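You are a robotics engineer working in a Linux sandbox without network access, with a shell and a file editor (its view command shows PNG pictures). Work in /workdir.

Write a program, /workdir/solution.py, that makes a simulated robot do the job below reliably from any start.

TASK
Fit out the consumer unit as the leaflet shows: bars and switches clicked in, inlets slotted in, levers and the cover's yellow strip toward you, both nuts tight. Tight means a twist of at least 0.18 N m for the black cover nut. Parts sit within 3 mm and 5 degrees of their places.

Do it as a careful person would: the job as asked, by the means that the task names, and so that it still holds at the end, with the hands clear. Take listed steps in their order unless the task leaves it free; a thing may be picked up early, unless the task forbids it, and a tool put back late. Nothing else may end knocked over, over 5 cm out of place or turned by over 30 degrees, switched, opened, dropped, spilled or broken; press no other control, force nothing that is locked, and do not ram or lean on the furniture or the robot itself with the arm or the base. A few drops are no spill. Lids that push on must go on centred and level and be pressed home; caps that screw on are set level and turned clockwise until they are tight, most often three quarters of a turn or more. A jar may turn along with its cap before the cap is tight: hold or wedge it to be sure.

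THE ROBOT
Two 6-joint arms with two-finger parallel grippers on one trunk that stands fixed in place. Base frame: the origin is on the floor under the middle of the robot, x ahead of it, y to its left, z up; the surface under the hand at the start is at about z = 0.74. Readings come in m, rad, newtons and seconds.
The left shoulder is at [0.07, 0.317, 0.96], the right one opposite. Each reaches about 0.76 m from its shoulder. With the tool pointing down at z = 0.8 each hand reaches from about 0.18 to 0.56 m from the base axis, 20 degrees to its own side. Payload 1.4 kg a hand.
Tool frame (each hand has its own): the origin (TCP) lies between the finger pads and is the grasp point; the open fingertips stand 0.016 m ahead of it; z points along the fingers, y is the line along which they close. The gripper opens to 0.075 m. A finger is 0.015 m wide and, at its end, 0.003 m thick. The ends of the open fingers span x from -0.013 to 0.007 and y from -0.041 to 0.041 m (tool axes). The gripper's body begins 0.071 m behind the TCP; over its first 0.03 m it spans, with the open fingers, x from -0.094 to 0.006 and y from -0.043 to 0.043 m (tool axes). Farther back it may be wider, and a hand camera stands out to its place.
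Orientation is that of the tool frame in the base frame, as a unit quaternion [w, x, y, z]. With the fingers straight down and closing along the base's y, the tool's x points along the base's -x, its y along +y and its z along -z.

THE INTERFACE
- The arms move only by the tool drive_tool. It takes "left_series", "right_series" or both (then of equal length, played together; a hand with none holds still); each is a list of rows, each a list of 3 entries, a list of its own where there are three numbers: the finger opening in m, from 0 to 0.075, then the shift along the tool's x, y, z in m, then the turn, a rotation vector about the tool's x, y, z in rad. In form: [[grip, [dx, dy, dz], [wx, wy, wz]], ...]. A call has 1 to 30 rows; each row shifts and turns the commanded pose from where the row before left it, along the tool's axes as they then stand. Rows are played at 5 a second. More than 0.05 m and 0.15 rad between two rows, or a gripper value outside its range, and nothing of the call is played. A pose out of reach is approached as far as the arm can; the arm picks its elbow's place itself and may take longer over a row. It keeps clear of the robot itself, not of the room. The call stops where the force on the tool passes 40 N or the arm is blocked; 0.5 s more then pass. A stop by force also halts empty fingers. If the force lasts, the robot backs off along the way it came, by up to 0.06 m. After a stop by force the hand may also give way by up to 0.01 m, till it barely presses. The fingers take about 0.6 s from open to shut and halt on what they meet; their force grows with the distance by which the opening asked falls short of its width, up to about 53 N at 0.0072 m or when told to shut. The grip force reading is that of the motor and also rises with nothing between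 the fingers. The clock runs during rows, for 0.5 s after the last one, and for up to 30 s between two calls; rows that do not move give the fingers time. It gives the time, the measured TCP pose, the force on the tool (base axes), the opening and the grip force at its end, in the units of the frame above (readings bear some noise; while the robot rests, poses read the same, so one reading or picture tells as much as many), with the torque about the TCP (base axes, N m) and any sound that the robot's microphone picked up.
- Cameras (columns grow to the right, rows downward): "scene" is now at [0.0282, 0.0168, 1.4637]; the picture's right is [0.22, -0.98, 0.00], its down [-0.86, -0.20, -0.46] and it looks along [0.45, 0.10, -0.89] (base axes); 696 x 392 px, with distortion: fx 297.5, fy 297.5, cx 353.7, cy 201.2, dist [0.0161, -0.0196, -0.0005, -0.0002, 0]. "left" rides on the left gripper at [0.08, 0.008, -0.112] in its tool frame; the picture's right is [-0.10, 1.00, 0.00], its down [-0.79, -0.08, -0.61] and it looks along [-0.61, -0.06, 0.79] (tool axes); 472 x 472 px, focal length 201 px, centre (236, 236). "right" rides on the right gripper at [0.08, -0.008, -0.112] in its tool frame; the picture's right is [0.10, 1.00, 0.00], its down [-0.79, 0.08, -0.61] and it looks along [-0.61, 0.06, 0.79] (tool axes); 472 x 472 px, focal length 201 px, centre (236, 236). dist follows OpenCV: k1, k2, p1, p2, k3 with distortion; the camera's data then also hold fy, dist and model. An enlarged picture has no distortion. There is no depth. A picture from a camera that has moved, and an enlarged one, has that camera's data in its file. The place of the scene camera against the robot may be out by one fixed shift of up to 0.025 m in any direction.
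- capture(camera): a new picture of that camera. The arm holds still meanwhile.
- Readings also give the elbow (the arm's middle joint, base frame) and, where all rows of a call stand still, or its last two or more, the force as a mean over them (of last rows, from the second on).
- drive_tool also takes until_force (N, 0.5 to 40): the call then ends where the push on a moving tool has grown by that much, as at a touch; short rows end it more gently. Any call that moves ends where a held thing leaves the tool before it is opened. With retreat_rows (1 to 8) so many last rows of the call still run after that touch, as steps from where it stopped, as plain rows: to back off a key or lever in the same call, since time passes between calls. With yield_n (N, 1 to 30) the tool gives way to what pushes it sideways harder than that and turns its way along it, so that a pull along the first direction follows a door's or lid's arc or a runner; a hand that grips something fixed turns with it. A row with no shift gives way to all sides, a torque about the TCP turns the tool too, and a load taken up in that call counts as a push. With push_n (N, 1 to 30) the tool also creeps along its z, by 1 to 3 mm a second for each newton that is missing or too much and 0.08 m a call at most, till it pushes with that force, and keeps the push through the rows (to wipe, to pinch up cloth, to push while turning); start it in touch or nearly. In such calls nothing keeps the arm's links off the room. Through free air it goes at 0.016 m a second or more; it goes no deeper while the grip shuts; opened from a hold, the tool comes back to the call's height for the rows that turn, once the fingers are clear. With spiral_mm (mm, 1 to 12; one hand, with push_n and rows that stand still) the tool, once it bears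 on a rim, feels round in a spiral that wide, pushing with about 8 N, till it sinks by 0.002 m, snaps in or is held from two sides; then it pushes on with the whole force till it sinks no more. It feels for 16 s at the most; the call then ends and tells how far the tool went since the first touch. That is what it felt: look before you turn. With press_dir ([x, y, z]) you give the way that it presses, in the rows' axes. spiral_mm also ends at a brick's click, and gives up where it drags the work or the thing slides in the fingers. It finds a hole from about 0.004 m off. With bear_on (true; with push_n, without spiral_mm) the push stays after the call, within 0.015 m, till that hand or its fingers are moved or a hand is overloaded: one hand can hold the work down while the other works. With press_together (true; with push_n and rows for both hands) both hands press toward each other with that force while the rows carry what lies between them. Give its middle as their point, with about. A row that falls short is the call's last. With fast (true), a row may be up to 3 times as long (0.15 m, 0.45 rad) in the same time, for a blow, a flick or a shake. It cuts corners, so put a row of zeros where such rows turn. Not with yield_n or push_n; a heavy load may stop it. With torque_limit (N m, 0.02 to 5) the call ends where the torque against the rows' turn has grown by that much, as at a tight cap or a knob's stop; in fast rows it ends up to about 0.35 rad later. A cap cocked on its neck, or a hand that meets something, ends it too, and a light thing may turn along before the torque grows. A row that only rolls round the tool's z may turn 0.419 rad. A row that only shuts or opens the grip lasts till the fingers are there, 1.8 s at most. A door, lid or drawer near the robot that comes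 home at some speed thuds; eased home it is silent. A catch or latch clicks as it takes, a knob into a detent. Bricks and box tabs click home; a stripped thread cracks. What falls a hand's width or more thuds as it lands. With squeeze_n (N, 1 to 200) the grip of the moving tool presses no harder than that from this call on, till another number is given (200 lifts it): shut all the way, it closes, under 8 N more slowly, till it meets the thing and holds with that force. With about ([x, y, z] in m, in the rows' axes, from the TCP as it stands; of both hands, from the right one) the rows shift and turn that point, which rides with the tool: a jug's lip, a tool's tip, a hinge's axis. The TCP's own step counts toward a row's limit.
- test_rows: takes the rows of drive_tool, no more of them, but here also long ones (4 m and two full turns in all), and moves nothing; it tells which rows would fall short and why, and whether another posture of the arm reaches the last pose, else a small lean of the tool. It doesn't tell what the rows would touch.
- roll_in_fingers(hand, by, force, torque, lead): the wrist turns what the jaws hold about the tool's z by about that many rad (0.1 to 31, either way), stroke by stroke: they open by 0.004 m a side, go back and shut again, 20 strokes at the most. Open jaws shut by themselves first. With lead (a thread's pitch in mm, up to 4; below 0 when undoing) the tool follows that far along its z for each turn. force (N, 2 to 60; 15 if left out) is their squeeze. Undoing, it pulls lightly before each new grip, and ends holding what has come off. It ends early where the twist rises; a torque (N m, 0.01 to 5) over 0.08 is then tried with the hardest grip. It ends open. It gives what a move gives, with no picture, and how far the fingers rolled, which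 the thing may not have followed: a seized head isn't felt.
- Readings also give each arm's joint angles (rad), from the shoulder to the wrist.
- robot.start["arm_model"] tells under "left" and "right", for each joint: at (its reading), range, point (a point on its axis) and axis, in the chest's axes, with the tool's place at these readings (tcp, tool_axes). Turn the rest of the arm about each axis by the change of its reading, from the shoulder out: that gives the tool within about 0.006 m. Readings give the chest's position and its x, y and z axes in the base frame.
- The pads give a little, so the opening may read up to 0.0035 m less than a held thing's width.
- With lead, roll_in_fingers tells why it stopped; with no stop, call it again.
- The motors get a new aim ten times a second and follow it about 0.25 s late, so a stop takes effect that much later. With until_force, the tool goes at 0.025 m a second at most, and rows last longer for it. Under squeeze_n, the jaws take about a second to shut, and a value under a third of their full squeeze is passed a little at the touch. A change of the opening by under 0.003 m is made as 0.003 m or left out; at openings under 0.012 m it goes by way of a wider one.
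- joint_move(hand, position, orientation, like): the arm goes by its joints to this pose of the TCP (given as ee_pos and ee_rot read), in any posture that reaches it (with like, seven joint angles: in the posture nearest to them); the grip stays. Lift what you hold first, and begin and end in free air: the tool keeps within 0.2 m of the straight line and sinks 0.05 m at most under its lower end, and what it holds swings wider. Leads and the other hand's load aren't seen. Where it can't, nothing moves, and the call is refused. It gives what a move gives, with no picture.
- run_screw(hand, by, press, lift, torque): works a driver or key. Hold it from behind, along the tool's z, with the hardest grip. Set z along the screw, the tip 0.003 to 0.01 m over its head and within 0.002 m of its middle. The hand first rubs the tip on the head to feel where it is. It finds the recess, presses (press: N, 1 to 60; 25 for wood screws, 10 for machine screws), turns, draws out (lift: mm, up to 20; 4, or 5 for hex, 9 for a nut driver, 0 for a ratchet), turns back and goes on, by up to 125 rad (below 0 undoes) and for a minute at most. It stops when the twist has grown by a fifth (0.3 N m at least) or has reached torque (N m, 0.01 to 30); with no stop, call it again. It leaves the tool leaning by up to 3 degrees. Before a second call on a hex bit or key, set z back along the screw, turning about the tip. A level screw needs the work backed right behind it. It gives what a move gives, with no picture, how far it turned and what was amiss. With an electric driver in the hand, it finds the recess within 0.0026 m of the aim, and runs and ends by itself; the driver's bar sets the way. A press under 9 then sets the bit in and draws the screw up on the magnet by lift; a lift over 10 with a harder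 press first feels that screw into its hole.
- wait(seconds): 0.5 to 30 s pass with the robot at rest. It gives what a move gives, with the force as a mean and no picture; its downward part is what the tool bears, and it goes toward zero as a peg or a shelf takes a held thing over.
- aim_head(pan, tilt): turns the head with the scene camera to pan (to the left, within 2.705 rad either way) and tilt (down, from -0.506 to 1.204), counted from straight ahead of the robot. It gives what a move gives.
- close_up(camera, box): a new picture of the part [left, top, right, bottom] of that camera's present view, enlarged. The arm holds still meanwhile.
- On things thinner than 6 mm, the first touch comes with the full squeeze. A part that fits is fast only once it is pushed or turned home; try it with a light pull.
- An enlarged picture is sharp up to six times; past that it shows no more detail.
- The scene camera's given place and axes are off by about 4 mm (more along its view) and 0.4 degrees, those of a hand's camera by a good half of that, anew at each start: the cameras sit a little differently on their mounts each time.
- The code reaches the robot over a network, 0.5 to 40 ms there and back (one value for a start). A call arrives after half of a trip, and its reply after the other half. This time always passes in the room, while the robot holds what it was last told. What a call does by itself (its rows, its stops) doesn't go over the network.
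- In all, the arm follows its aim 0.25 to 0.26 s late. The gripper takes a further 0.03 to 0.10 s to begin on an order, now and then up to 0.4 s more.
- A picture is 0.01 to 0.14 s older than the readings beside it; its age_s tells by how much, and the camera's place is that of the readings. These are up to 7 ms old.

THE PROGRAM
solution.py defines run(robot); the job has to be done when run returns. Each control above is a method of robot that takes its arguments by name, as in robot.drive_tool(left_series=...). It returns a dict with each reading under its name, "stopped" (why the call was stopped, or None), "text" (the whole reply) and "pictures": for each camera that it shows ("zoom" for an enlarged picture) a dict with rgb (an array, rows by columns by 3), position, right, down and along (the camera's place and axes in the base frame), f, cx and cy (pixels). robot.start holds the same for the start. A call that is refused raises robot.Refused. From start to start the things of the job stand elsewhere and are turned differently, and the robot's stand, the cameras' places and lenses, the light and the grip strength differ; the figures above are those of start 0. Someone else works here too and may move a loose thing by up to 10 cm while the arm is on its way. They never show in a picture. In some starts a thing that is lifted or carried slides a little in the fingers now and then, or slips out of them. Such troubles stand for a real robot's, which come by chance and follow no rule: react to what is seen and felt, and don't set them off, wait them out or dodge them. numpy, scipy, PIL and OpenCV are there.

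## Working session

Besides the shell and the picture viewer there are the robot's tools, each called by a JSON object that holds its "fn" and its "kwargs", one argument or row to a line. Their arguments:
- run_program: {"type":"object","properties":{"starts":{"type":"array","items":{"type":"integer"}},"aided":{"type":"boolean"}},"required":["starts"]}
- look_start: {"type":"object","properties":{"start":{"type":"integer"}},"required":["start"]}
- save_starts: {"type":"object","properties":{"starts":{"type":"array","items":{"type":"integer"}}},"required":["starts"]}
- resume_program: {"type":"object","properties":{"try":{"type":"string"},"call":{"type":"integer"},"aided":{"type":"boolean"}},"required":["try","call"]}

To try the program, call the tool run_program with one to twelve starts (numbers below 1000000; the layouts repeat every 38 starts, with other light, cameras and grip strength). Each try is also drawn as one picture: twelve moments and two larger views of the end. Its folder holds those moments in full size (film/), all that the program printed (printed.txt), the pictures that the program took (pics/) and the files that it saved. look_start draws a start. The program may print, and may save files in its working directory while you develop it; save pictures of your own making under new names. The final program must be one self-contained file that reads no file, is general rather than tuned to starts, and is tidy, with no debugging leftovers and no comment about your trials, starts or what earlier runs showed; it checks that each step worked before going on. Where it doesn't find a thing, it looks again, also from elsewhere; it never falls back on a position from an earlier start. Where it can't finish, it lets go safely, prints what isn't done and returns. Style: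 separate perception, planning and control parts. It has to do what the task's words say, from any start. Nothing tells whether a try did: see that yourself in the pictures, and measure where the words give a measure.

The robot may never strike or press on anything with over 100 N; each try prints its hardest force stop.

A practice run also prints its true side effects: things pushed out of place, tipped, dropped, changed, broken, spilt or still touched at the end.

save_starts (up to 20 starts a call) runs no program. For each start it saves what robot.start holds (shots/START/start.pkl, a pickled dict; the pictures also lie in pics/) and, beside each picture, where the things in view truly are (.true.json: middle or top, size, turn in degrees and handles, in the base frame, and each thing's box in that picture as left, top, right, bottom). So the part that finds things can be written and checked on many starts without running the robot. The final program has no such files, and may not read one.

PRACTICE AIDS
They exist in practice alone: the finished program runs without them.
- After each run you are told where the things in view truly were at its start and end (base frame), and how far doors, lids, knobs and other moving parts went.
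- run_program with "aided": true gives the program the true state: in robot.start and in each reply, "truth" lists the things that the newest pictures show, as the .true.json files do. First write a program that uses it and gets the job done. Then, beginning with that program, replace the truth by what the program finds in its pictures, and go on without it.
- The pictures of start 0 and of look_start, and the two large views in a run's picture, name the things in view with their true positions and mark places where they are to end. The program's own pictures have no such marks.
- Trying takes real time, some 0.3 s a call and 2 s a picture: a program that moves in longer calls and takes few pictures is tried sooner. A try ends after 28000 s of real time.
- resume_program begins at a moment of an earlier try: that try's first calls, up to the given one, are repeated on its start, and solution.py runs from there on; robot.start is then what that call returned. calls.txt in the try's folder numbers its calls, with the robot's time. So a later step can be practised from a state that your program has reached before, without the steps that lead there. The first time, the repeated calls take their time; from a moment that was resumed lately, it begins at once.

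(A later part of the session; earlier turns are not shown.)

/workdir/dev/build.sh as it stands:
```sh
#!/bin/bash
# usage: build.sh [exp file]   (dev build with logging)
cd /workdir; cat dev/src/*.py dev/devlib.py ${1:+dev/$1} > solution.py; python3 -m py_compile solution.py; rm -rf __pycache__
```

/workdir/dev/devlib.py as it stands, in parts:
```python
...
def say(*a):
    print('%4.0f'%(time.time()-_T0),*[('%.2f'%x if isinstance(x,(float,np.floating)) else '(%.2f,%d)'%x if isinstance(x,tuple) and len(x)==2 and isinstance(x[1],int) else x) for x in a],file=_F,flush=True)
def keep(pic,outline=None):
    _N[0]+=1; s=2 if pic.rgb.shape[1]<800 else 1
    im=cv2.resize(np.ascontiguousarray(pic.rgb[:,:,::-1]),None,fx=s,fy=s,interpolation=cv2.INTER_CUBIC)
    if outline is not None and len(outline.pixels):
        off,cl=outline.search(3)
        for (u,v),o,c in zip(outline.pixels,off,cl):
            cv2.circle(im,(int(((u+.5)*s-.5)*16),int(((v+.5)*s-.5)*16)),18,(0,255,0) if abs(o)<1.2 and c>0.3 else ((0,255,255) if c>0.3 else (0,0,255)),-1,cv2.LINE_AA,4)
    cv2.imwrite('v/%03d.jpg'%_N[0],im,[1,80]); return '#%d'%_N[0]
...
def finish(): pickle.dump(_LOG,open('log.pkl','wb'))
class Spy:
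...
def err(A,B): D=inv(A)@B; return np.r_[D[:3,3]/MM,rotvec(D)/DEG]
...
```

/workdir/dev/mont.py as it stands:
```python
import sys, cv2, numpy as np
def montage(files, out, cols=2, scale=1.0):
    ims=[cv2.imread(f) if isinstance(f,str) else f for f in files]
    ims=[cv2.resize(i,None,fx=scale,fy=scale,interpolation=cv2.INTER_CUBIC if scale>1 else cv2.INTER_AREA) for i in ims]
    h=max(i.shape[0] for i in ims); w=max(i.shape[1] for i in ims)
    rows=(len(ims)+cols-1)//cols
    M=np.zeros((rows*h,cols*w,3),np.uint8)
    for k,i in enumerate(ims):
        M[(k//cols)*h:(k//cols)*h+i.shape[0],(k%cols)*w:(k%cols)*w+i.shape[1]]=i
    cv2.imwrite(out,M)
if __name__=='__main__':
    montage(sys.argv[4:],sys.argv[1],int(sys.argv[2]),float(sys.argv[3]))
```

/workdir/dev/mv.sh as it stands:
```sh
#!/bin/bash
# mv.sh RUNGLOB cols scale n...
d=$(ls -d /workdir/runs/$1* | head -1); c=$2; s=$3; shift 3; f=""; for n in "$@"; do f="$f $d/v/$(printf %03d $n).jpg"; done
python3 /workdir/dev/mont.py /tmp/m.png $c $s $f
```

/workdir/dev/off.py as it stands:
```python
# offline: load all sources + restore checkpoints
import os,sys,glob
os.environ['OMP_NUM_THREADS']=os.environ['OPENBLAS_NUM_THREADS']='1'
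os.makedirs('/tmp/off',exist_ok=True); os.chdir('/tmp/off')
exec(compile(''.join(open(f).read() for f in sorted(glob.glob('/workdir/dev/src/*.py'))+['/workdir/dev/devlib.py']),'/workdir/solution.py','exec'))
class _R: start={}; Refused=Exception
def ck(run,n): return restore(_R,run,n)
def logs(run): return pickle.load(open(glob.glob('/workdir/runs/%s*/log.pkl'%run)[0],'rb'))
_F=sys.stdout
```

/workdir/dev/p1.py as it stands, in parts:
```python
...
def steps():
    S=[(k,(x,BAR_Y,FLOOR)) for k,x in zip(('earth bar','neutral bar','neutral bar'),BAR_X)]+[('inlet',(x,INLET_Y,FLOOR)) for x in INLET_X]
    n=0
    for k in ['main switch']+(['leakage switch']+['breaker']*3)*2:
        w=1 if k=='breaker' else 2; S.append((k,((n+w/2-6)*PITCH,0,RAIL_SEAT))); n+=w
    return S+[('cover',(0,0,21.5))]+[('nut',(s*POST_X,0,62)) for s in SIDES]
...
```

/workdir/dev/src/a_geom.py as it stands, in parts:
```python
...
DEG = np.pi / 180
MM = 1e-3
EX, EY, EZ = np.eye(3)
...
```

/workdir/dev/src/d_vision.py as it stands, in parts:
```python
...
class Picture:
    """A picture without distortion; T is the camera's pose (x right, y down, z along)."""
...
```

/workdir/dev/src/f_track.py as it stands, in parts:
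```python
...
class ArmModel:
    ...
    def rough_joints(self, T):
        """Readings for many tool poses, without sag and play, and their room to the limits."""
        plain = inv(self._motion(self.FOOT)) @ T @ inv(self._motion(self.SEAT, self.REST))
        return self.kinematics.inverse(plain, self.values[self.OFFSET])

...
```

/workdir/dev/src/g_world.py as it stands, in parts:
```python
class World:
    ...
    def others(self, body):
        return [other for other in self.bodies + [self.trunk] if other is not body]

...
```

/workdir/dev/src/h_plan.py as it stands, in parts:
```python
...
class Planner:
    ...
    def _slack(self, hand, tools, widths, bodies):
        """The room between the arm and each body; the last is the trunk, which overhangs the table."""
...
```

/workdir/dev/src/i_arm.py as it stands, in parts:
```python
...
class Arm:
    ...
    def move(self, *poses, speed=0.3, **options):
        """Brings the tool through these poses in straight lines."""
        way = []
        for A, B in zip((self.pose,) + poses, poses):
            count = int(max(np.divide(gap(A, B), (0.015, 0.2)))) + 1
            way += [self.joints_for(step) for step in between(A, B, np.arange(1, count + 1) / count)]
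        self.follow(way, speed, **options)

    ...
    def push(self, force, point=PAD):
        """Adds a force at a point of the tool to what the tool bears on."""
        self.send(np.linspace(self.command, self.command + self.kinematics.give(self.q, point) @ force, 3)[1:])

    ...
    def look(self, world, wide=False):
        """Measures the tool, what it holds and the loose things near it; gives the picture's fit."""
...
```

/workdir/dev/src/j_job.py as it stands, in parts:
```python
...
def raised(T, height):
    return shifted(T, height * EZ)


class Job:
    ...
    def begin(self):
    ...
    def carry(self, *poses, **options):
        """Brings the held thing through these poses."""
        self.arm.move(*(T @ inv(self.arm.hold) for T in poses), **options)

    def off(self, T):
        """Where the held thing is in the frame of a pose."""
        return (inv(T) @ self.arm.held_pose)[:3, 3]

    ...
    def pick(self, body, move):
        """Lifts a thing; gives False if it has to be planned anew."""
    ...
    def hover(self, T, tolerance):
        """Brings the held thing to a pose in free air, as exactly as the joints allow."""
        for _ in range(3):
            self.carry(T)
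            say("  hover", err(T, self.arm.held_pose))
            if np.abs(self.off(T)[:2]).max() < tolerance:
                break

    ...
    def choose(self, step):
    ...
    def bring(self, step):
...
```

```bash
cd /workdir; grep -v -e refit -e ' look' -e CK -e hover runs/027_start27/log.txt | cut -c1-150 | awk '!/twist/ || /True/ || NR%4==0' | head -70; echo; grep -e '(part' -e TROUBLE -e '!!' -e sits runs/027_start22/log.txt | cut -c1-150 | head -70
```

```text
  15 survey 19 #1
  22 mount right [ 2.8  0.6 -0.5] (0.97,152)
  49 mount left [ 1.2  0.9 -1.1] (0.87,152)
  71   found [('neutral bar', array([197.2, 425.3, 746.5]), array([0.0, 1.0, 0.0]), (0.66, np.float64(0.68))), ('nut', array([194.6, 332.9, 753.2]), a
  72 cover (part 17) call 44 cover [ 487.6 -396.2  763.0] right 1.69 final tilt 10 52.80
  83   at [-0.2  0.7 -0.5 -0.1 -0.1 -0.1]
  88   hold [ 0.6 -0.1  0.4  0.1  0.3  0.1] 52.50 w 2.92
 100   mouth [ 0.3  0.6 16.0  0.1  0.0 -0.1]
 101   seen [-0.4  0.4 16.9  0.1 -0.0 -0.1]
 108   mouth [-1.8  2.8 16.4  0.7  0.3  0.0]
 109   seen [-1.4  2.9 16.6  0.6  0.0  0.0]
 114   mouth [ 1.3 -0.2  9.7  0.0 -0.1 -0.1]
 115   seen [ 1.5 -0.8  9.5 -0.0  0.0 -0.1]
 117   seat [ 0.2 -0.3 -0.3 -0.0  0.0  0.0]
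 120   sits 0.95 [-0.0  0.0  0.0  0.0  0.0  0.0]
 121 nut (part 18) call 78 nut [559.2 170.7 753.2] left 1.15 final tilt 10 24.00
 135   at [-1.3 -0.7 -1.6 -0.0 -0.1  0.0]
 136 TROUBLE the fingers did not get round the nut
 148   found [] #28
 149 nut (part 18) call 101 nut [559.6 170.7 753.2] left 1.18 final tilt 10 24.00
 158   at [ 1.0 -0.6 -1.2 -0.1  0.2  0.2]
 163   hold [-0.9  0.1 -1.6  0.1  0.6  0.2] 23.20 w 0.10
 175   mouth [-0.1  0.4  2.7 -0.1  0.2  0.1]
 176   seen [ 0.2  0.4  3.7  1.8 -1.2  0.2]
 178   seat [-0.2 -0.8 -0.4 -1.0  0.8  0.0]
 182   sits 0.73 [ 0.1 -0.1 -1.2  0.0  0.0  0.0]
 182 stroke left 15 tilt 0
 203   twist 0 False 14 [-0.4  1.0  1.0 -0.3 -0.0  0.0] [ 3.0 -1.6 -1.2]
 289   twist 4 False 14 [-0.8  0.2  1.5  0.1 -0.1 -0.4] [2.5 0.1 0.6]
 398   twist 8 False 14 [-0.4  0.6  1.2  0.1  0.1 -0.1] [ 3.0 -2.6 -0.8]
 431    !! 192 drive_tool stopped in row 7 (left hand): the torque grew by the amount asked; the commanded pose is now the measured one []
 431   twist 10 True 3 [-0.2 -0.8  1.0 -0.3  0.2 -7.4] [2.7 0.9 2.3]
 437    !! 196 drive_tool stopped in row 4 (left hand): the torque grew by the amount asked; the commanded pose is now the measured one []
 437   twist 11 True 0 [-1.5 -0.4  1.9 -0.1 -0.2  0.8] [0.6 0.5 2.4]
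 439   sits 0.66 [ 0.0 -0.1 -0.5  0.0  0.0  0.0]
 442 nut (part 19) call 199 nut [194.6 332.9 753.2] left 2.18  tilt 15 24.00
 448   at [-1.6  1.3 -1.4 -0.1 -0.5 -0.2]
 453   hold [-1.3 -0.1  0.2 -0.3  0.3  0.2] 23.50 w 0.10
 462   down [-0.3  2.1  0.1  0.1  0.1 -0.2] w 0.10
 465   rests (0.83,131)
 466 nut (part 19) call 217 nut [237.1  -1.2 753.2] right 1.05 final tilt 0 24.00
 479   at [ 4.1  2.1 -7.2 -0.5 -0.2 -0.5]
 479 TROUBLE the fingers did not get round the nut
 492   found [] #50
 492 nut (part 19) call 240 nut [237.5  -1.9 753.2] right 1.05 final tilt 0 24.00
 501   at [ 4.0  4.5 -6.7 -0.4 -0.2 -0.6]
 501 TROUBLE the fingers did not get round the nut
 514   found [] #53
 514 nut (part 19) call 262 nut [238.2  -1.8 753.2] right 1.05 final tilt 0 24.00
 523   at [-1.6  4.7 -5.4  0.3 -0.4 -0.4]
 523 TROUBLE the fingers did not get round the nut
 536   found [] #56
 536 nut (part 19) call 284 nut [237.4  -1.8 753.2] right 1.06 final tilt 0 24.00
 545   at [ 3.0  4.4 -3.6  0.1 -0.3 -0.3]
 546 TROUBLE the fingers did not get round the nut
 558   found [] #59
 558 nut (part 19) call 307 nut [237.4  -1.9 753.2] right 1.14 final tilt 0 24.00
 566   at [ 4.0 -2.5 -2.2  0.0 -0.1 -0.5]
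 571   hold [-3.3 -0.0  1.6  0.5  0.8  0.1] 23.50 w 0.09
 586   mouth [  7.8 -11.9   3.1   0.1  -0.0  15.8]
 586   seen [  7.5 -12.2   3.3   0.1   0.2  16.0]
 588   seat [  8.0 -12.6  -0.1  -0.0  -0.1  16.4]
 591   sits 0.11 [-0.0 -0.0  3.9  0.0  0.0  0.0]
 591 TROUBLE the nut has not stayed in its place
 601   review nut 0.11 160
 602   found [] #68
 608   found [] #70
 614   found [] #72
 619   found [] #74
 631   found [] #76

  72 earth bar (part 1) call 43 breaker [386.8 219.8 776.5] left 1.02  tilt 0 44.20
 106 earth bar (part 1) call 61 earth bar [341.2 281.5 746.5] left 4.06  tilt 20 60.00
 133 earth bar (part 1) call 79 earth bar [400.3 584.7 746.5] left 2.63  tilt 35 60.00
 140 TROUBLE a nut is no longer where it was
 153 earth bar (part 1) call 98 earth bar [400.2 584.4 746.5] left 2.65  tilt 35 60.00
 180 earth bar (part 1) call 115 earth bar [307.2 -87.9 753.0] left 1.13 final tilt 0 13.00
 210    !! 134 drive_tool heard: snap ['heard']
 214   sits 0.86 [-0.1  0.2  0.1  0.0  0.0  0.0]
 218 neutral bar (part 2) call 138 neutral bar [331.0 462.1 746.5] left 3.85  tilt 5 60.00
 253 neutral bar (part 2) call 157 neutral bar [401.1 587.3 746.5] left 2.64  tilt 35 60.00
 281 neutral bar (part 2) call 175 neutral bar [309.3 -89.9 753.0] right 1.13 final tilt 0 13.00
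 340 TROUBLE the neutral bar does not go into its place
 375 neutral bar (part 2) call 239 neutral bar [ 264.8 -119.0  753.0] left 1.20 final tilt 5 13.00
 419    !! 265 drive_tool heard: snap ['heard']
 423   sits 0.88 [-0.1  0.1  0.4  0.0  0.0  0.0]
 427 neutral bar (part 3) call 269 neutral bar [243.2 467.4 746.5] left 4.19  tilt 10 60.00
 454 neutral bar (part 3) call 287 neutral bar [385.6 585.7 746.5] left 2.93  tilt 50 60.00
 478 neutral bar (part 3) call 304 neutral bar [402.1 583.2 753.0] left 1.25 final tilt 5 13.00
 509    !! 325 drive_tool heard: snap ['heard']
 514   sits 0.89 [ 0.0 -0.0  0.5  0.0  0.0  0.0]
 515 inlet (part 4) call 329 inlet [278.6  32.9 758.0] left 1.15 final tilt 5 14.80
 569   sits 0.62 [-0.0 -0.0 -0.1  0.0  0.0  0.0]
 570 inlet (part 5) call 368 inlet [304.9 174.2 758.0] left 1.31 final tilt 5 14.80
 602   sits 0.68 [-0.0  0.1 -0.2  0.0  0.0  0.0]
 602 inlet (part 6) call 390 inlet [247.5 162.4 758.0] right 1.79 final tilt 25 14.80
 665 TROUBLE the inlet does not go into its place
 700 inlet (part 6) call 458 inlet [ 279.7 -587.0  758.0] right 1.24 final tilt 5 14.80
 762 TROUBLE the inlet does not go into its place
 805 inlet (part 6) call 522 inlet [ 264.9 -136.4  758.0] right 1.77 final tilt 25 14.80
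 855   sits 0.44 [ 0.0  0.1 14.3  0.0  0.0  0.0]
 855 TROUBLE the inlet has not stayed in its place
 912 inlet (part 6) call 588 inlet [566.7 136.0 758.0] left 2.17 final tilt 30 14.80
 981 TROUBLE the inlet does not go into its place
1104 inlet (part 6) call 679 inlet [443.9 510.1 758.0] left 2.58 final tilt 30 14.80
1190 TROUBLE the inlet does not go into its place
1317 inlet (part 6) call 771 inlet [445.9 510.9 758.0] left 2.79  tilt 0 14.80
1345 inlet (part 6) call 789 inlet [260.9  90.7 758.0] right 1.76 final tilt 25 14.80
1439 TROUBLE the inlet does not go into its place
1562 inlet (part 6) call 884 inlet [ 281.6 -584.2  758.0] right 1.84 final tilt 5 14.80
1621 TROUBLE the inlet does not go into its place
1727 inlet (part 6) call 970 inlet [ 264.0 -135.8  758.0] right 2.25 final tilt 20 14.80
1795 TROUBLE the inlet does not go into its place
1892 inlet (part 6) call 1058 inlet [ 281.5 -585.2  758.0] right 2.44 final tilt 5 14.80
1950 TROUBLE the inlet does not go into its place
2043 inlet (part 6) call 1142 inlet [ 265.6 -133.2  758.0] right 2.37 final tilt 25 14.80
2116 TROUBLE the inlet does not go into its place
2226 inlet (part 6) call 1235 inlet [292.5 -91.1 758.0] right 2.88 final tilt 20 14.80
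2311 TROUBLE the inlet does not go into its place
```

```bash
cd /workdir; grep -A8 'call 217' runs/027_start27/log.txt | cut -c1-150;  grep -A7 'call 78' runs/027_start27/log.txt | cut -c1-150; echo; grep -A28 'call 175' runs/027_start22/log.txt | cut -c1-120 | tail -22; echo;  grep -A26 'call 458' runs/027_start22/log.txt | cut -c1-120 | tail -22
```

```text
 466 nut (part 19) call 217 nut [237.1  -1.2 753.2] right 1.05 final tilt 0 24.00
 476   look #48 r (0.90,1046)  corr [-2.6  0.2  0.2] 0.4
 479   look #49 r (0.69,531)  corr [-0.2  0.3  0.2] 0.0
 479   at [ 4.1  2.1 -7.2 -0.5 -0.2 -0.5]
 479 TROUBLE the fingers did not get round the nut
 492   found [] #50
 492   CK 240 move
 492 nut (part 19) call 240 nut [237.5  -1.9 753.2] right 1.05 final tilt 0 24.00
 498   look #51 r (0.91,1288)  corr [ 0.1 -0.7  0.5] 0.1
 121 nut (part 18) call 78 nut [559.2 170.7 753.2] left 1.15 final tilt 10 24.00
 132   look #26 l (0.85,446)  corr [-1.5 -0.9  0.1] 0.2
 135   look #27 l (0.82,310)  corr [ 0.2 -1.1  0.2] 0.0
 135   at [-1.3 -0.7 -1.6 -0.0 -0.1  0.0]
 136 TROUBLE the fingers did not get round the nut
 148   found [] #28
 148   CK 101 move
 149 nut (part 18) call 101 nut [559.6 170.7 753.2] left 1.18 final tilt 10 24.00

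 307   look #50 r (0.82,692)  corr [0.3 0.0 0.3] 0.1 held (0.86,120)
 307   CK 190 hover
 309   hover [-0.4  0.8  0.9  0.1  0.1 -0.0]
 311   mouth [-0.2 -0.3  2.8 -0.0  0.2 -0.0]
 312   look #51 r (0.82,603)  corr [-0.5  0.3  0.1] 0.1 held (0.85,129)
 312   seen [-1.0 -0.0  3.3 -0.3  1.5  0.2]
 314   look #52 r (0.79,663)  corr [ 0.8  0.4 -0.0] 0.1 held (0.80,136)
 315   hover [-0.2  0.7  0.4  0.1 -0.0 -0.1]
 317   mouth [-0.1 -0.3  3.2 -0.1  0.2 -0.0]
 318   look #53 r (0.81,604)  corr [-0.4 -0.3 -0.1] 0.0 held (0.83,133)
 318   seen [-1.6  0.0  3.4 -0.4  1.9  0.2]
 320   look #54 r (0.80,676)  corr [-0.4  0.2 -0.1] 0.1 held (0.80,137)
 321   hover [ 0.4 -1.2  0.6  0.0  0.1 -0.0]
 323   mouth [ 0.6 -0.3  3.8  0.0  0.1  0.1]
 324   look #55 r (0.81,630)  corr [ 0.1 -0.7 -0.2] 0.0 held (0.85,129)
 324   seen [-0.8 -0.3  3.1  0.3  1.5  0.4]
 326   look #56 r (0.79,681)  corr [ 0.6  0.6 -0.2] 0.0 held (0.81,137)
 327   hover [-0.8  0.3 -0.3  0.2  0.1 -0.1]
 329   mouth [-0.0 -0.2  2.8 -0.0  0.1 -0.0]
 330   look #57 r (0.82,611)  corr [-0.2 -0.0  0.3] 0.0 held (0.83,131)
 330   seen [-0.8 -0.1  3.6 -0.3  1.0  0.2]
 332   look #58 r (0.78,678)  corr [ 0.4 -0.2 -0.5] 0.0 held (0.80,137)

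 711   hold [-0.5 -0.3  0.1 -0.4 -0.9  0.3] 13.10 w 0.22
 721   look #133 r (0.70,712)  corr [-0.9  1.5  0.4] 0.1 held (0.92,105)
 723   look #134 r (0.71,616)  corr [-0.2 -0.5 -0.5] 0.1 held (0.92,105)
 723   CK 471 hover
 725   hover [-0.3  1.4 -4.7  0.6  0.0 -0.2]
 727   hover [-0.4  0.8 -1.1  0.1 -0.0 -0.2]
 729   mouth [ 0.7 -0.5 21.6 -0.3 -0.2 -0.1]
 730   look #135 r (0.68,500)  corr [0.2 0.0 0.5] 0.1 held (0.86,104)
 730   seen [ 0.9 -0.7 22.1 -0.3 -0.4 -0.2]
 732   look #136 r (0.70,536)  corr [-0.2 -0.1 -0.3] 0.1 held (0.91,105)
 734   hover [ 0.9 -0.0 -1.2  0.1  0.0  0.2]
 736   mouth [ 1.6 -1.6 22.0 -0.1 -0.4 -0.0]
 737   look #137 r (0.70,531)  corr [ 0.0 -0.2  0.0] 0.0 held (0.89,103)
 737   seen [ 1.8 -1.5 22.4  0.0 -0.7 -0.1]
 739   look #138 r (0.72,517)  corr [-0.1 -0.6 -0.8] 0.1 held (0.91,104)
 741   hover [ 1.1 -0.5  3.4 -0.0 -0.2  0.2]
 744   mouth [ 0.8 -2.0 22.3 -0.3 -0.3  0.0]
 745   look #139 r (0.69,530)  corr [0.5 0.2 0.4] 0.0 held (0.90,105)
 745   seen [ 0.9 -2.6 22.7 -0.3 -0.2  0.1]
 747   look #140 r (0.70,526)  corr [ 0.2 -0.4  0.1] 0.1 held (0.92,105)
 749   hover [-0.9  1.5 -3.1  0.2  0.2  0.3]
 750   hover [ 1.2 -0.4  3.9 -0.0 -0.3 -0.2]
```

```bash
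cd /workdir; awk '$1>=515 && $1<=860' runs/027_start22/log.txt | grep -e '(part' -e seen -e ' seat' -e sits -e refit| cut -c1-90; awk '$1>=845 && $1<=856' runs/027_start22/log.txt | grep look | cut -c1-90;  dev/mv.sh 027_start22 2 0.85 135 137
```

```text
 515 inlet (part 4) call 329 inlet [278.6  32.9 758.0] left 1.15 final tilt 5 14.80
 540   seen [ 0.3  0.2 22.3  0.4 -0.2 -0.0]
 551   seen [-0.9 -1.6 22.4 -0.0  0.1  0.0]
 557   seen [ 0.1 -0.1 22.4  0.1 -0.0  0.0]
 563   seen [ 0.8 -0.0 16.9 -0.1 -0.2 -0.1]
 566   seat [ 0.6 -0.2 -0.5  0.1 -0.1  0.2]
 569   sits 0.62 [-0.0 -0.0 -0.1  0.0  0.0  0.0]
 570 inlet (part 5) call 368 inlet [304.9 174.2 758.0] left 1.31 final tilt 5 14.80
 596   seen [ 0.8 -0.3 19.5 -0.3  0.0  0.2]
 599   seat [ 0.1  0.1 -0.1 -0.1  0.2  0.0]
 602   sits 0.68 [-0.0  0.1 -0.2  0.0  0.0  0.0]
 602 inlet (part 6) call 390 inlet [247.5 162.4 758.0] right 1.79 final tilt 25 14.80
 635   seen [-0.8  0.5 22.1  0.3  0.0 -0.0]
 642   seen [-0.5  1.1 22.0  0.3  0.1 -0.4]
 648   seen [-0.8  0.8 22.5  0.2  0.2  0.2]
 657   seen [-0.8  1.0 22.6  0.1  0.2 -0.5]
 663   seen [-0.6  0.7 22.1  0.3  0.1  0.3]
 700 inlet (part 6) call 458 inlet [ 279.7 -587.0  758.0] right 1.24 final tilt 5 14.80
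 730   seen [ 0.9 -0.7 22.1 -0.3 -0.4 -0.2]
 737   seen [ 1.8 -1.5 22.4  0.0 -0.7 -0.1]
 745   seen [ 0.9 -2.6 22.7 -0.3 -0.2  0.1]
 753   seen [ 2.5 -2.0 22.3 -0.3 -0.4  0.1]
 760   seen [ 0.7 -1.2 22.1 -0.3 -0.4 -0.0]
 805 inlet (part 6) call 522 inlet [ 264.9 -136.4  758.0] right 1.77 final tilt 25 14.80
 833   seen [-0.4  0.8 19.3  0.3  0.2 -0.3]
 837   refit 0.56 [-0.2 -0.3  4.6  0.2 -2.6 -1.7]
 837   seat [-0.5  0.2  3.9  0.3 -2.6 -1.9]
 841   refit 0.66 [-0.6 -0.0  1.9 -0.7  0.5  2.0]
 847   refit 0.58 [-1.8 -0.2  0.5 -0.1  2.9  0.3]
 847   seen [-2.5 -0.1 19.7 -0.0  3.0  0.3]
 851   refit 0.52 [ 2.6 -0.4 -4.7 -0.5 -1.8  0.5]
 851   seat [-0.1 -0.1  0.7 -0.4 -0.8  0.8]
 855   sits 0.44 [ 0.0  0.1 14.3  0.0  0.0  0.0]
 847   look #156 r (0.74,608)  corr [0.2 0.4 0.5] 0.1 held (0.55,118)
 851   look #157 r (0.70,475)  corr [ 0.1 -0.1  0.2] 0.0 held (0.55,83)
 855   look #158 r (0.70,1083)  corr [-0.5 -1.0 -0.7] 0.2
```

View /tmp/m.png

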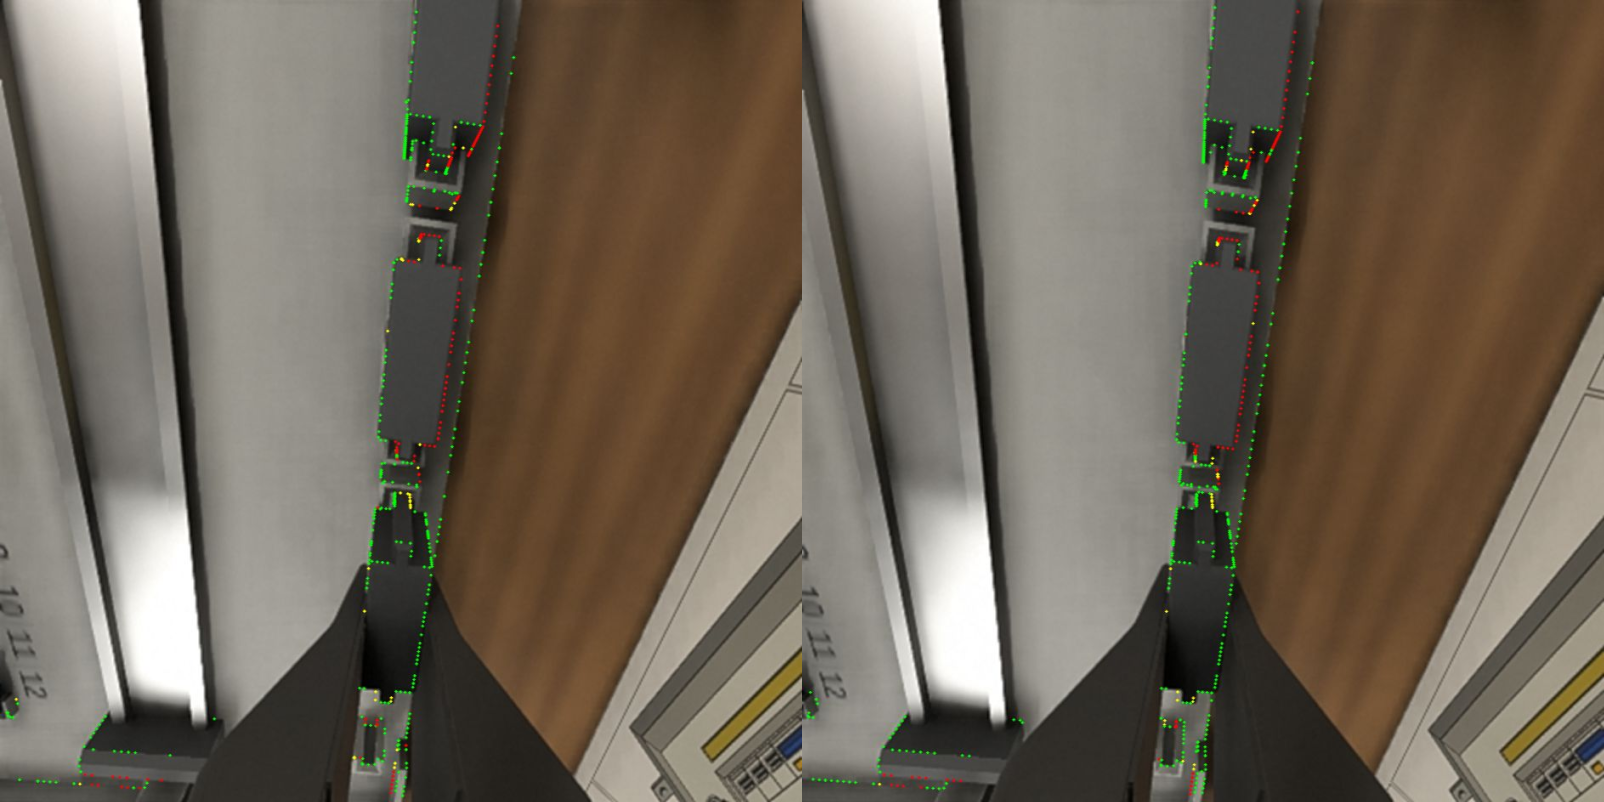

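```bash
cd /workdir/dev
cat > /tmp/a.py <<'E'
exec(open('/workdir/dev/off.py').read())
job,step=ck('027_start27',217); body,move=job.choose(step); arm=job.arms['right']
q=arm.model.rough_joints(move.pick)[0]; print(q/DEG, move.pick[:3,3]/MM, job.world.trunk.T[:3,3]/MM, arm.model.values[:3]/MM)
print([(b.kind,round(g/MM,1)) for b,g in zip(job.world.others(body),job.planner._slack('right',move.pick[None],np.array([move.width]),job.world.others(body))[0]) if g<0.012])
for l in logs('027_start27'):
    if l[0]=='follow' and l[1]=='right' and np.abs(l[3]-q).max()<0.08: print((l[3]-l[2])*1e3,(l[4]-l[3])*1e3,(l[5]-l[4])*1e3,l[6],l[7])
E
python3 /tmp/a.py
cat > exp12.py <<'E'

def ins(self,step,seat,attempt):
    arm=self.arm
    def zoom(t): say(t,keep(Picture(self.robot.close_up(camera=arm.hand,box=[190,150,280,240])['pictures']['zoom'],None)))
    self.hover(raised(seat,step.mouth+5*MM),1.2*MM); zoom('hov')
    self.carry(raised(seat,step.mouth-6.5*MM),speed=0.1,touching=True); self.look(); say('  seen',err(seat,arm.held_pose),arm.force); zoom('on')
    for k in range(7):
        if self.off(seat)[2]<step.mouth-6*MM: break
        arm.push(-2*EZ); say('  push',2*k+2,err(seat,arm.held_pose),arm.force)
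    self.look(); say('  seen',err(seat,arm.held_pose)); zoom('after')
    if self.off(seat)[2]<step.mouth-5*MM:
        self.carry(raised(seat,-2*MM),speed=0.15,touching=True); self.look(); say('  seat',err(seat,arm.held_pose),arm.force); return True
    self.carry(raised(seat,step.mouth+12*MM)); self.look()
Job.insert=ins
def rec(self): raise KeyError
Job.recover=rec
def run(robot):
  job=Job(Spy(robot))
  try:
    job.begin()
    for k in range(3,7): job.bring(job.steps[k])
  except Exception: say(traceback.format_exc())
  finish()
E
./build.sh exp12.py
```

```text
[55.5 35.9 18.1 35.1  0.9 74.1] [236.1  -0.8 769.0] [  5.0 -19.0   0.0] [ 30.2 -21.4  -2.4]
[]
[ -26.1  151.6   69.8 -213.6  -13.6  -16.4] [ 17.1 -20.6   0.2  12.6  -0.4   4.4] [-17.7  32.9   5.1 -17.6  -4.6  -4.3] [-0.1  1.0  1.0 -1.0 -1.0 -0.0] 10
```

{"fn": "run_program", "kwargs": {
  "starts": [27,22]
}}

```text
start 27: the program ran to its end; ended at 229 s after 210 calls; force stops 0; side effects: cu inlet1 is still touched; picture: runs/028_start27/film.png
truly, at the start (base frame, m): cable inlet middle [0.279, 0.171, 0.758], turned -99.0 degrees; cable inlet middle [0.299, 0.029, 0.758], turned -140.0 degrees; cable inlet middle [0.24, -0.049, 0.758], turned 92.0 degrees; cable inlet middle [0.346, -0.038, 0.758], turned -100.0 degrees; white front cover middle [0.483, -0.379, 0.763], turned 157.0 degrees; red main switch middle [0.314, 0.531, 0.758], turned 93.0 degrees; blue earth leakage switch middle [0.534, 0.55, 0.758], turned 167.0 degrees; narrow circuit breaker middle [0.482, 0.283, 0.776], turned -85.0 degrees; narrow circuit breaker middle [0.377, 0.463, 0.776], turned -94.0 degrees; narrow circuit breaker middle [0.336, 0.389, 0.776], turned -82.0 degrees; blue earth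 leakage switch middle [0.489, 0.393, 0.758], turned 31.0 degrees; narrow circuit breaker middle [0.275, 0.256, 0.776], turned -52.0 degrees; narrow circuit breaker middle [0.38, 0.281, 0.776], turned -100.0 degrees; narrow circuit breaker middle [0.379, 0.231, 0.776], turned -85.0 degrees; green earth bar middle [0.208, 0.093, 0.746], turned 95.0 degrees; blue neutral bar middle [0.193, 0.442, 0.746], turned -117.0 degrees
truly, at the end (base frame, m): cable inlet middle [0.517, 0.121, 0.762], turned -83.0 degrees; cable inlet middle [0.53, 0.016, 0.797], turned -81.0 degrees; cable inlet middle [0.525, 0.065, 0.762], turned 98.0 degrees; cable inlet middle [0.346, -0.038, 0.758], turned -100.0 degrees; white front cover middle [0.483, -0.379, 0.763], turned 157.0 degrees; red main switch middle [0.314, 0.531, 0.758], turned 93.0 degrees; blue earth leakage switch middle [0.534, 0.55, 0.758], turned 167.0 degrees; narrow circuit breaker middle [0.482, 0.283, 0.776], turned -85.0 degrees; narrow circuit breaker middle [0.377, 0.463, 0.776], turned -94.0 degrees; narrow circuit breaker middle [0.336, 0.389, 0.776], turned -82.0 degrees; blue earth leakage switch middle [0.489, 0.393, 0.758], turned 31.0 degrees; narrow circuit breaker middle [0.275, 0.256, 0.776], turned -52.0 degrees; narrow circuit breaker middle [0.38, 0.281, 0.776], turned -100.0 degrees; narrow circuit breaker middle [0.379, 0.231, 0.776], turned -85.0 degrees; green earth bar middle [0.208, 0.093, 0.746], turned 95.0 degrees; blue neutral bar middle [0.193, 0.442, 0.746], turned -117.0 degrees

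start 22: the program ran to its end; ended at 257 s after 233 calls; force stops 0; side effects: cu inlet1 is still touched; picture: runs/028_start22/film.png
truly, at the start (base frame, m): cable inlet middle [0.291, 0.169, 0.758], turned 108.0 degrees; cable inlet middle [0.234, 0.156, 0.758], turned 101.0 degrees; cable inlet middle [0.553, 0.133, 0.758], turned 144.0 degrees; cable inlet middle [0.266, 0.027, 0.758], turned -88.0 degrees; white front cover middle [0.387, -0.382, 0.763], turned -110.0 degrees; red main switch middle [0.603, 0.23, 0.758], turned -100.0 degrees; blue earth leakage switch middle [0.511, 0.412, 0.758], turned 109.0 degrees; narrow circuit breaker middle [0.507, 0.203, 0.776], turned -88.0 degrees; narrow circuit breaker middle [0.374, 0.414, 0.776], turned -87.0 degrees; narrow circuit breaker middle [0.493, 0.297, 0.776], turned -69.0 degrees; blue earth leakage switch middle [0.249, 0.349, 0.758], turned 93.0 degrees; narrow circuit breaker middle [0.363, 0.349, 0.776], turned -94.0 degrees; narrow circuit breaker middle [0.393, 0.273, 0.776], turned -88.0 degrees; narrow circuit breaker middle [0.373, 0.215, 0.776], turned -88.0 degrees; green earth bar middle [0.328, 0.276, 0.746], turned -78.0 degrees; blue neutral bar middle [0.227, 0.461, 0.746], turned -143.0 degrees
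truly, at the end (base frame, m): cable inlet middle [0.523, 0.037, 0.762], turned -88.0 degrees; cable inlet middle [0.525, -0.021, 0.803], turned 91.0 degrees; cable inlet middle [0.553, 0.133, 0.758], turned 144.0 degrees; cable inlet middle [0.521, 0.093, 0.762], turned -88.0 degrees; white front cover middle [0.387, -0.382, 0.763], turned -110.0 degrees; red main switch middle [0.603, 0.23, 0.758], turned -100.0 degrees; blue earth leakage switch middle [0.511, 0.412, 0.758], turned 109.0 degrees; narrow circuit breaker middle [0.507, 0.203, 0.776], turned -88.0 degrees; narrow circuit breaker middle [0.374, 0.414, 0.776], turned -87.0 degrees; narrow circuit breaker middle [0.493, 0.297, 0.776], turned -69.0 degrees; blue earth leakage switch middle [0.249, 0.349, 0.758], turned 93.0 degrees; narrow circuit breaker middle [0.363, 0.349, 0.776], turned -94.0 degrees; narrow circuit breaker middle [0.393, 0.273, 0.776], turned -88.0 degrees; narrow circuit breaker middle [0.373, 0.215, 0.776], turned -88.0 degrees; green earth bar middle [0.328, 0.276, 0.746], turned -78.0 degrees; blue neutral bar middle [0.227, 0.461, 0.746], turned -143.0 degrees
```

```bash
cd /workdir; for s in 27 22; do grep -e '(part' -e seen -e ' seat' -e sits -e push -e TROUBLE -e '!!' -e ' on ' runs/028_start$s/log.txt | cut -c1-100 | head -70; done
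```

```text
  72 inlet (part 4) call 44 inlet [284.7 153.0 758.0] left 1.07 final tilt 0 14.80
  94   seen [ 1.2  0.3 18.8  0.2 -0.2 -0.1] [0.5 0.0 1.1]
  94 on #21
  96   push 2 [ 0.5 -1.1 11.5 -0.1 -0.1 -0.1] [ 0.6 -0.1  0.7]
  96   seen [ 1.2 -0.6 11.1 -0.1 -0.4 -0.2]
  99   seat [ 1.6 -0.1 -0.9  0.1 -0.5  0.2] [ 3.6 -1.9 -0.1]
 101   sits 0.76 [ 0.0  0.1 -0.3  0.0  0.0  0.0]
 103 inlet (part 5) call 70 inlet [245.4 -66.6 758.0] left 1.20 final tilt 10 14.80
 126   seen [-0.3  1.0 21.9  0.1 -0.2 -0.2] [-1.5 -0.6  3.9]
 126 on #33
 127   push 2 [-0.2  0.9 21.0  0.2  0.1 -0.2] [-0.3  0.2  3.8]
 128   push 4 [ 1.0  0.0 20.4  0.1 -0.0 -0.3] [-2.3  0.5  6.3]
 130   push 6 [ 0.6  0.0 19.9  0.1  0.1 -0.3] [ 3.9 -2.0  7.8]
 131   push 8 [ 0.9  0.5 19.7  0.1  0.2 -0.4] [ 0.8 -1.0  8.0]
 132   push 10 [-1.2  1.5 18.9  0.1  0.3 -0.1] [ 5.8 -2.9 13.5]
 133   push 12 [-0.9  0.8 17.9  0.1  0.4 -0.2] [ 4.4 -2.6 16.2]
 134   seen [-1.0  1.1 20.4 -0.0  0.3 -0.2]
 143   seen [ 0.9  0.4 20.4  0.1 -0.2  0.0] [ 2.3 -2.0  1.9]
 143 on #39
 145   push 2 [ 0.4 -1.8  8.8 -0.2 -0.0  0.0] [-7.4  3.1  1.6]
 145   seen [ 0.8 -0.6  9.9 -0.4  0.1  0.1]
 148   seat [ 0.7 -0.6 -1.0 -0.0 -0.0 -0.6] [-2.7  0.1  2.8]
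 150   sits 0.82 [0.0 0.1 0.1 0.0 0.0 0.0]
 151 inlet (part 6) call 111 inlet [303.9  11.8 758.0] left 1.60 final tilt 20 14.80
 173   seen [ 0.0 -0.1 22.0  0.7  0.1 -0.4] [ 7.1 -3.8  1.7]
 173 on #51
 174   push 2 [ 0.7 -0.5 21.9  0.8  0.0 -0.5] [-0.6  0.5  0.4]
 175   push 4 [-1.5 -2.5 21.0  0.3  0.5 -0.4] [ 2.6 -0.5  3.5]
 176   push 6 [-0.8 -2.8 20.6  0.3  0.5 -0.5] [-4.1  1.0  3.9]
 177   push 8 [-1.3 -2.2 20.7  0.3  0.6 -0.5] [ 8.3 -5.4  8.1]
 179   push 10 [-0.5 -2.3 20.2  0.3  0.7 -0.6] [0.7 0.3 6.2]
 180   push 12 [ 0.1 -3.5 18.9  0.3  1.0 -0.8] [ 7.1 -3.7 11.5]
 181   push 14 [-1.7 -2.4 19.3  0.2  0.9 -0.5] [ 2.3 -2.5 11.6]
 181   seen [-1.1 -2.4 20.3  0.7  0.6 -1.1]
 191   seen [ 1.4  2.9 22.0  1.1 -0.5  0.4] [ 4.1 -1.8  1.8]
 191 on #57
 192   push 2 [ 1.7  2.8 22.0  1.2 -0.5  0.4] [ 3.6 -2.7  2.8]
 193   push 4 [ 0.7  3.0 20.8  1.0 -0.4  0.5] [-8.6  4.1  3.6]
 194   push 6 [ 2.6  1.9 20.5  1.1 -0.4  0.3] [ 3.9 -1.4  8.6]
 195   push 8 [ 2.6  1.6 19.5  0.9 -0.3  0.2] [-0.9 -0.1 10.2]
 196   push 10 [ 2.5  1.4 19.6  0.9 -0.2  0.2] [-1.6  0.9  9.5]
 197   push 12 [ 3.2  0.3 19.4  0.7 -0.1  0.1] [-4.5  2.0 11.1]
 198   push 14 [ 3.6  0.5 18.8  0.8 -0.2  0.2] [ 5.1 -2.5 14.9]
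 199   seen [ 4.3  1.9 20.1  0.6 -0.3  0.1]
 208   seen [-3.3 -2.7 21.6 -0.4  1.0  0.8] [ 4.8 -3.1  0.9]
 209 on #63
 210   push 2 [-3.2 -3.4 21.2 -0.3  0.9  0.7] [-6.1  3.5 -0.1]
 211   push 4 [-3.4 -2.7 20.7 -0.2  1.2  0.7] [-6.6  2.6  2.8]
 212   push 6 [-2.3 -3.0 20.7 -0.4  1.0  0.5] [-9.5  3.6  4.3]
 213   push 8 [-1.7 -2.0 21.0 -0.3  1.1  0.5] [ 6.9 -4.4  8.5]
 215   push 10 [-1.8 -2.3 20.6 -0.4  1.2  0.5] [-8.4  4.6  8.5]
 216   push 12 [-1.9 -2.1 19.4 -0.4  1.4  0.4] [ 4.6 -2.8 10.7]
 217   push 14 [-2.0 -2.0 19.5 -0.4  1.4  0.4] [-5.6  2.8 11.8]
 218   seen [-2.1 -3.3 20.7 -0.6  1.4  0.4]
 224   seen [ 0.5 -0.3 21.9 -0.4  0.0  0.3] [-2.6  1.2  3.1]
 224 on #69
 225   push 2 [ 0.8  0.3 21.7 -0.4  0.2  0.4] [ 4.6 -1.9  6.8]
 226   push 4 [ 1.0  0.4 21.6 -0.4  0.1  0.3] [-1.8  0.3  6.4]
 227   push 6 [ 0.9 -0.1 20.3 -0.5  0.2  0.4] [ 3.1 -1.3 11.3]
 228   push 8 [ 2.1  1.2 21.0 -0.5  0.2  0.3] [ 5.5 -1.5 11.1]
 229   push 10 [ 2.3 -0.4 20.4 -0.7  0.3  0.3] [-7.2  3.2 11.7]
 230   push 12 [ 1.5  0.5 19.8 -0.7  0.3  0.4] [-1.9  0.7 14.1]
 231   push 14 [ 1.6  0.1 18.6 -0.8  0.4  0.3] [-1.6 -0.3 17.8]
 231   seen [ 1.5 -0.4 20.0 -0.5  0.3  0.0]
 239   seen [ 0.5  1.6 23.0  0.2  0.1  0.6] [ 9.7 -5.6  0.7]
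 240 on #75
 241   push 2 [ 0.1  1.0 21.9  0.3  0.1  0.5] [ 3.5 -2.2  0.5]
 242   push 4 [-1.5 -0.0 21.7 -0.1  0.2  0.5] [ 5.4 -3.2  4.0]
 243   push 6 [-1.7 -0.5 21.1 -0.2  0.3  0.6] [ 5.5 -2.0  3.5]
 244   push 8 [-1.0 -1.4 20.8 -0.2  0.3  0.5] [ 5.8 -2.7  7.4]
  70 inlet (part 4) call 43 inlet [278.3  32.5 758.0] left 1.14 final tilt 5 14.80
  95   seen [ 0.7 -0.1 17.7 -0.0 -0.1 -0.3] [ 0.0 -1.0 -0.2]
  96 on #19
  96   seen [ 0.8 -0.1 17.6  0.0 -0.0 -0.3]
  99   seat [ 0.9 -0.1  0.7 -0.1 -0.1 -0.1] [-0.2 -1.6  0.7]
 102   sits 0.71 [-0.0  0.1  0.1  0.0  0.0  0.0]
 102 inlet (part 5) call 69 inlet [305.2 173.7 758.0] left 1.31 final tilt 5 14.80
 128   seen [-1.1 -1.4 22.7 -0.4  0.3  0.1] [ 1.5 -0.6  3.3]
 128 on #31
 129   push 2 [-1.6 -1.1 22.1 -0.4  0.5  0.1] [ 1.6 -0.9  5.8]
 131   push 4 [-1.0 -0.6 21.3 -0.2  0.6  0.1] [-7.7  4.3  6.0]
 132   push 6 [-1.5  0.8 20.1  0.0  0.5 -0.0] [-7.2  2.7  7.6]
 133   push 8 [-2.0 -0.2 20.2 -0.2  0.6 -0.0] [ 1.3  0.1 10.5]
 134   push 10 [-0.4  0.6 19.5  0.1  0.5  0.0] [-6.6  1.9 11.0]
 136   push 12 [-1.7  0.2 20.3  0.1  0.8  0.0] [ 2.4 -0.2 14.0]
 137   push 14 [-0.9  1.8 19.2  0.4  0.6 -0.1] [-4.0  1.0 14.1]
 138   seen [-1.8 -1.4 22.8 -0.3  1.2  0.1]
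 148   seen [-1.2 -1.8 22.6 -0.2  0.1 -0.2] [ 3.3 -1.9  4.7]
 148 on #37
 149   push 2 [-0.7 -1.7 22.0 -0.4  0.1 -0.2] [ 3.7 -0.9  6.6]
 150   push 4 [-0.8 -1.7 22.0 -0.3  0.1 -0.2] [-1.4  1.7  7.7]
 151   push 6 [-0.7 -1.4 20.9 -0.2  0.0 -0.2] [-2.7  1.0  6.9]
 152   push 8 [-1.2 -1.3 21.4 -0.2  0.0 -0.3] [ 4.7 -0.6 11.1]
 155   push 10 [-0.7 -1.3 20.9 -0.1 -0.0 -0.3] [ 2.5 -1.0 11.2]
 156   push 12 [-0.7 -0.6 19.7  0.0 -0.1 -0.3] [ 1.6  0.4 12.2]
 157   push 14 [ 0.3  0.2 18.9  0.3 -0.3 -0.2] [-1.9  1.4 15.6]
 158   seen [-0.1 -2.0 19.7  0.3 -0.3 -0.1]
 163   seen [ 0.4  0.2 18.3 -0.1 -0.3 -0.0] [-1.9  1.3  0.7]
 164 on #43
 165   push 2 [ 1.9  0.0 10.3 -0.1 -0.8  0.1] [2.0 0.0 0.7]
 165   seen [ 1.1  0.3 10.2 -0.0 -0.6  0.0]
 168   seat [ 0.7  0.3  0.7  0.2 -0.3  0.1] [-2.3  0.4  1.8]
 170   sits 0.71 [-0.0 -0.1 -0.2  0.0  0.0  0.0]
 171 inlet (part 6) call 129 inlet [247.3 162.3 758.0] right 1.79 final tilt 20 14.80
 199   seen [-0.2  1.4 22.5  1.0 -0.0  0.5] [1.2 0.7 0.0]
 199 on #55
 200   push 2 [-0.0  1.0 22.6  1.0 -0.0  0.6] [ 5.7  3.7 -0.1]
 202   push 4 [ 0.5 -0.1 21.0  0.7 -0.2  0.6] [2.3 1.1 6.0]
 203   push 6 [ 0.5 -0.2 21.0  0.7 -0.2  0.6] [9.5 4.4 4.8]
 204   push 8 [ 1.1 -0.5 20.0  0.6 -0.4  0.6] [-4.0 -2.1  4.6]
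 206   push 10 [ 0.7 -0.7 20.0  0.5 -0.3  0.6] [4.7 2.6 7.3]
 207   push 12 [ 1.1 -0.6 19.8  0.6 -0.4  0.6] [ 3.8  2.8 10.8]
 208   push 14 [ 1.2 -1.2 18.9  0.4 -0.6  0.6] [-4.2 -1.1 10.4]
 209   seen [ 0.0  0.2 21.2  0.5 -0.5  1.3]
 217   seen [ 0.9  0.7 22.3  0.0  0.1 -1.3] [4.8 2.0 5.8]
 218 on #61
 219   push 2 [ 0.8 -0.1 21.2 -0.1 -0.0 -1.5] [2.5 0.0 8.0]
 220   push 4 [ 0.8  0.4 21.1 -0.0  0.1 -1.6] [2.6 0.9 8.8]
 221   push 6 [ 1.1  0.4 20.8 -0.0  0.0 -1.6] [ 3.6  1.7 11.6]
 222   push 8 [ 1.8  0.5 20.6 -0.2 -0.3 -1.7] [-7.6 -3.2 10.0]
 223   push 10 [ 1.6  0.0 19.9 -0.4 -0.2 -1.7] [-7.7 -3.0 11.7]
 224   push 12 [ 2.4  0.2 19.1 -0.3 -0.4 -1.9] [-6.0 -1.9 14.0]
 225   push 14 [ 2.2 -0.3 18.3 -0.3 -0.5 -1.8] [-2.7  0.4 15.4]
 225   seen [ 0.9  1.0 21.0 -0.0 -0.6 -1.9]
 235   seen [-0.5  0.6 23.7  0.4  0.1  0.3] [ 2.5  0.9 -0.4]
 235 on #67
 236   push 2 [-0.5  1.6 23.2  0.8  0.4  0.3] [9.3 4.6 1.6]
 237   push 4 [ 0.0  0.8 21.8  0.4  0.2  0.4] [-8.5 -4.6  0.6]
 238   push 6 [-0.2  0.1 21.3  0.5  0.2  0.5] [-7.1 -3.5  2.7]
 239   push 8 [-0.2  0.7 21.9  0.6  0.1  0.6] [4.3 1.5 6.3]
 240   push 10 [-0.5 -0.2 20.6  0.4 -0.1  0.6] [-3.7 -1.9  9.4]
 241   push 12 [ 0.0 -0.3 20.0  0.4 -0.2  0.7] [-0.3  0.4 11.1]
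 242   push 14 [-0.4 -0.5 20.3  0.5 -0.3  0.8] [-4.8 -1.7 10.9]
 243   seen [-0.7  0.8 21.5  0.4 -0.4 -0.4]
 251   seen [ 0.3 -0.9 22.2  0.1 -0.4  0.4] [-3.1 -1.6  1.6]
 252 on #73
 253   push 2 [ 0.6 -0.8 21.1  0.5 -0.3  0.3] [-6.8 -3.9  1.9]
 254   push 4 [ 0.9 -0.2 21.4  0.4 -0.5  0.2] [5.5 2.1 5.1]
 255   push 6 [ 0.4 -1.3 20.0  0.3 -1.0  0.3] [-8.8 -4.2  7.4]
 256   push 8 [ 2.0 -0.6 19.8  0.2 -0.9  0.1] [-8.3 -3.0  8.5]
```

```bash
cd /workdir; python3 - <<'E'
import cv2,numpy as np
g=lambda c:(255*np.clip(c/190.,0,1)**0.6).astype(np.uint8)
fs=['runs/028_start22/v/%03d.jpg'%n for n in (17,31,55)]+['runs/028_start27/v/%03d.jpg'%n for n in (49,57,63)]
ims=[cv2.resize(g(cv2.imread(f)),(480,480),interpolation=cv2.INTER_AREA) for f in fs]
cv2.imwrite('/tmp/m2.png',np.vstack([np.hstack(ims[:3]),np.hstack(ims[3:])]))
E
```

```text
(no output)
```

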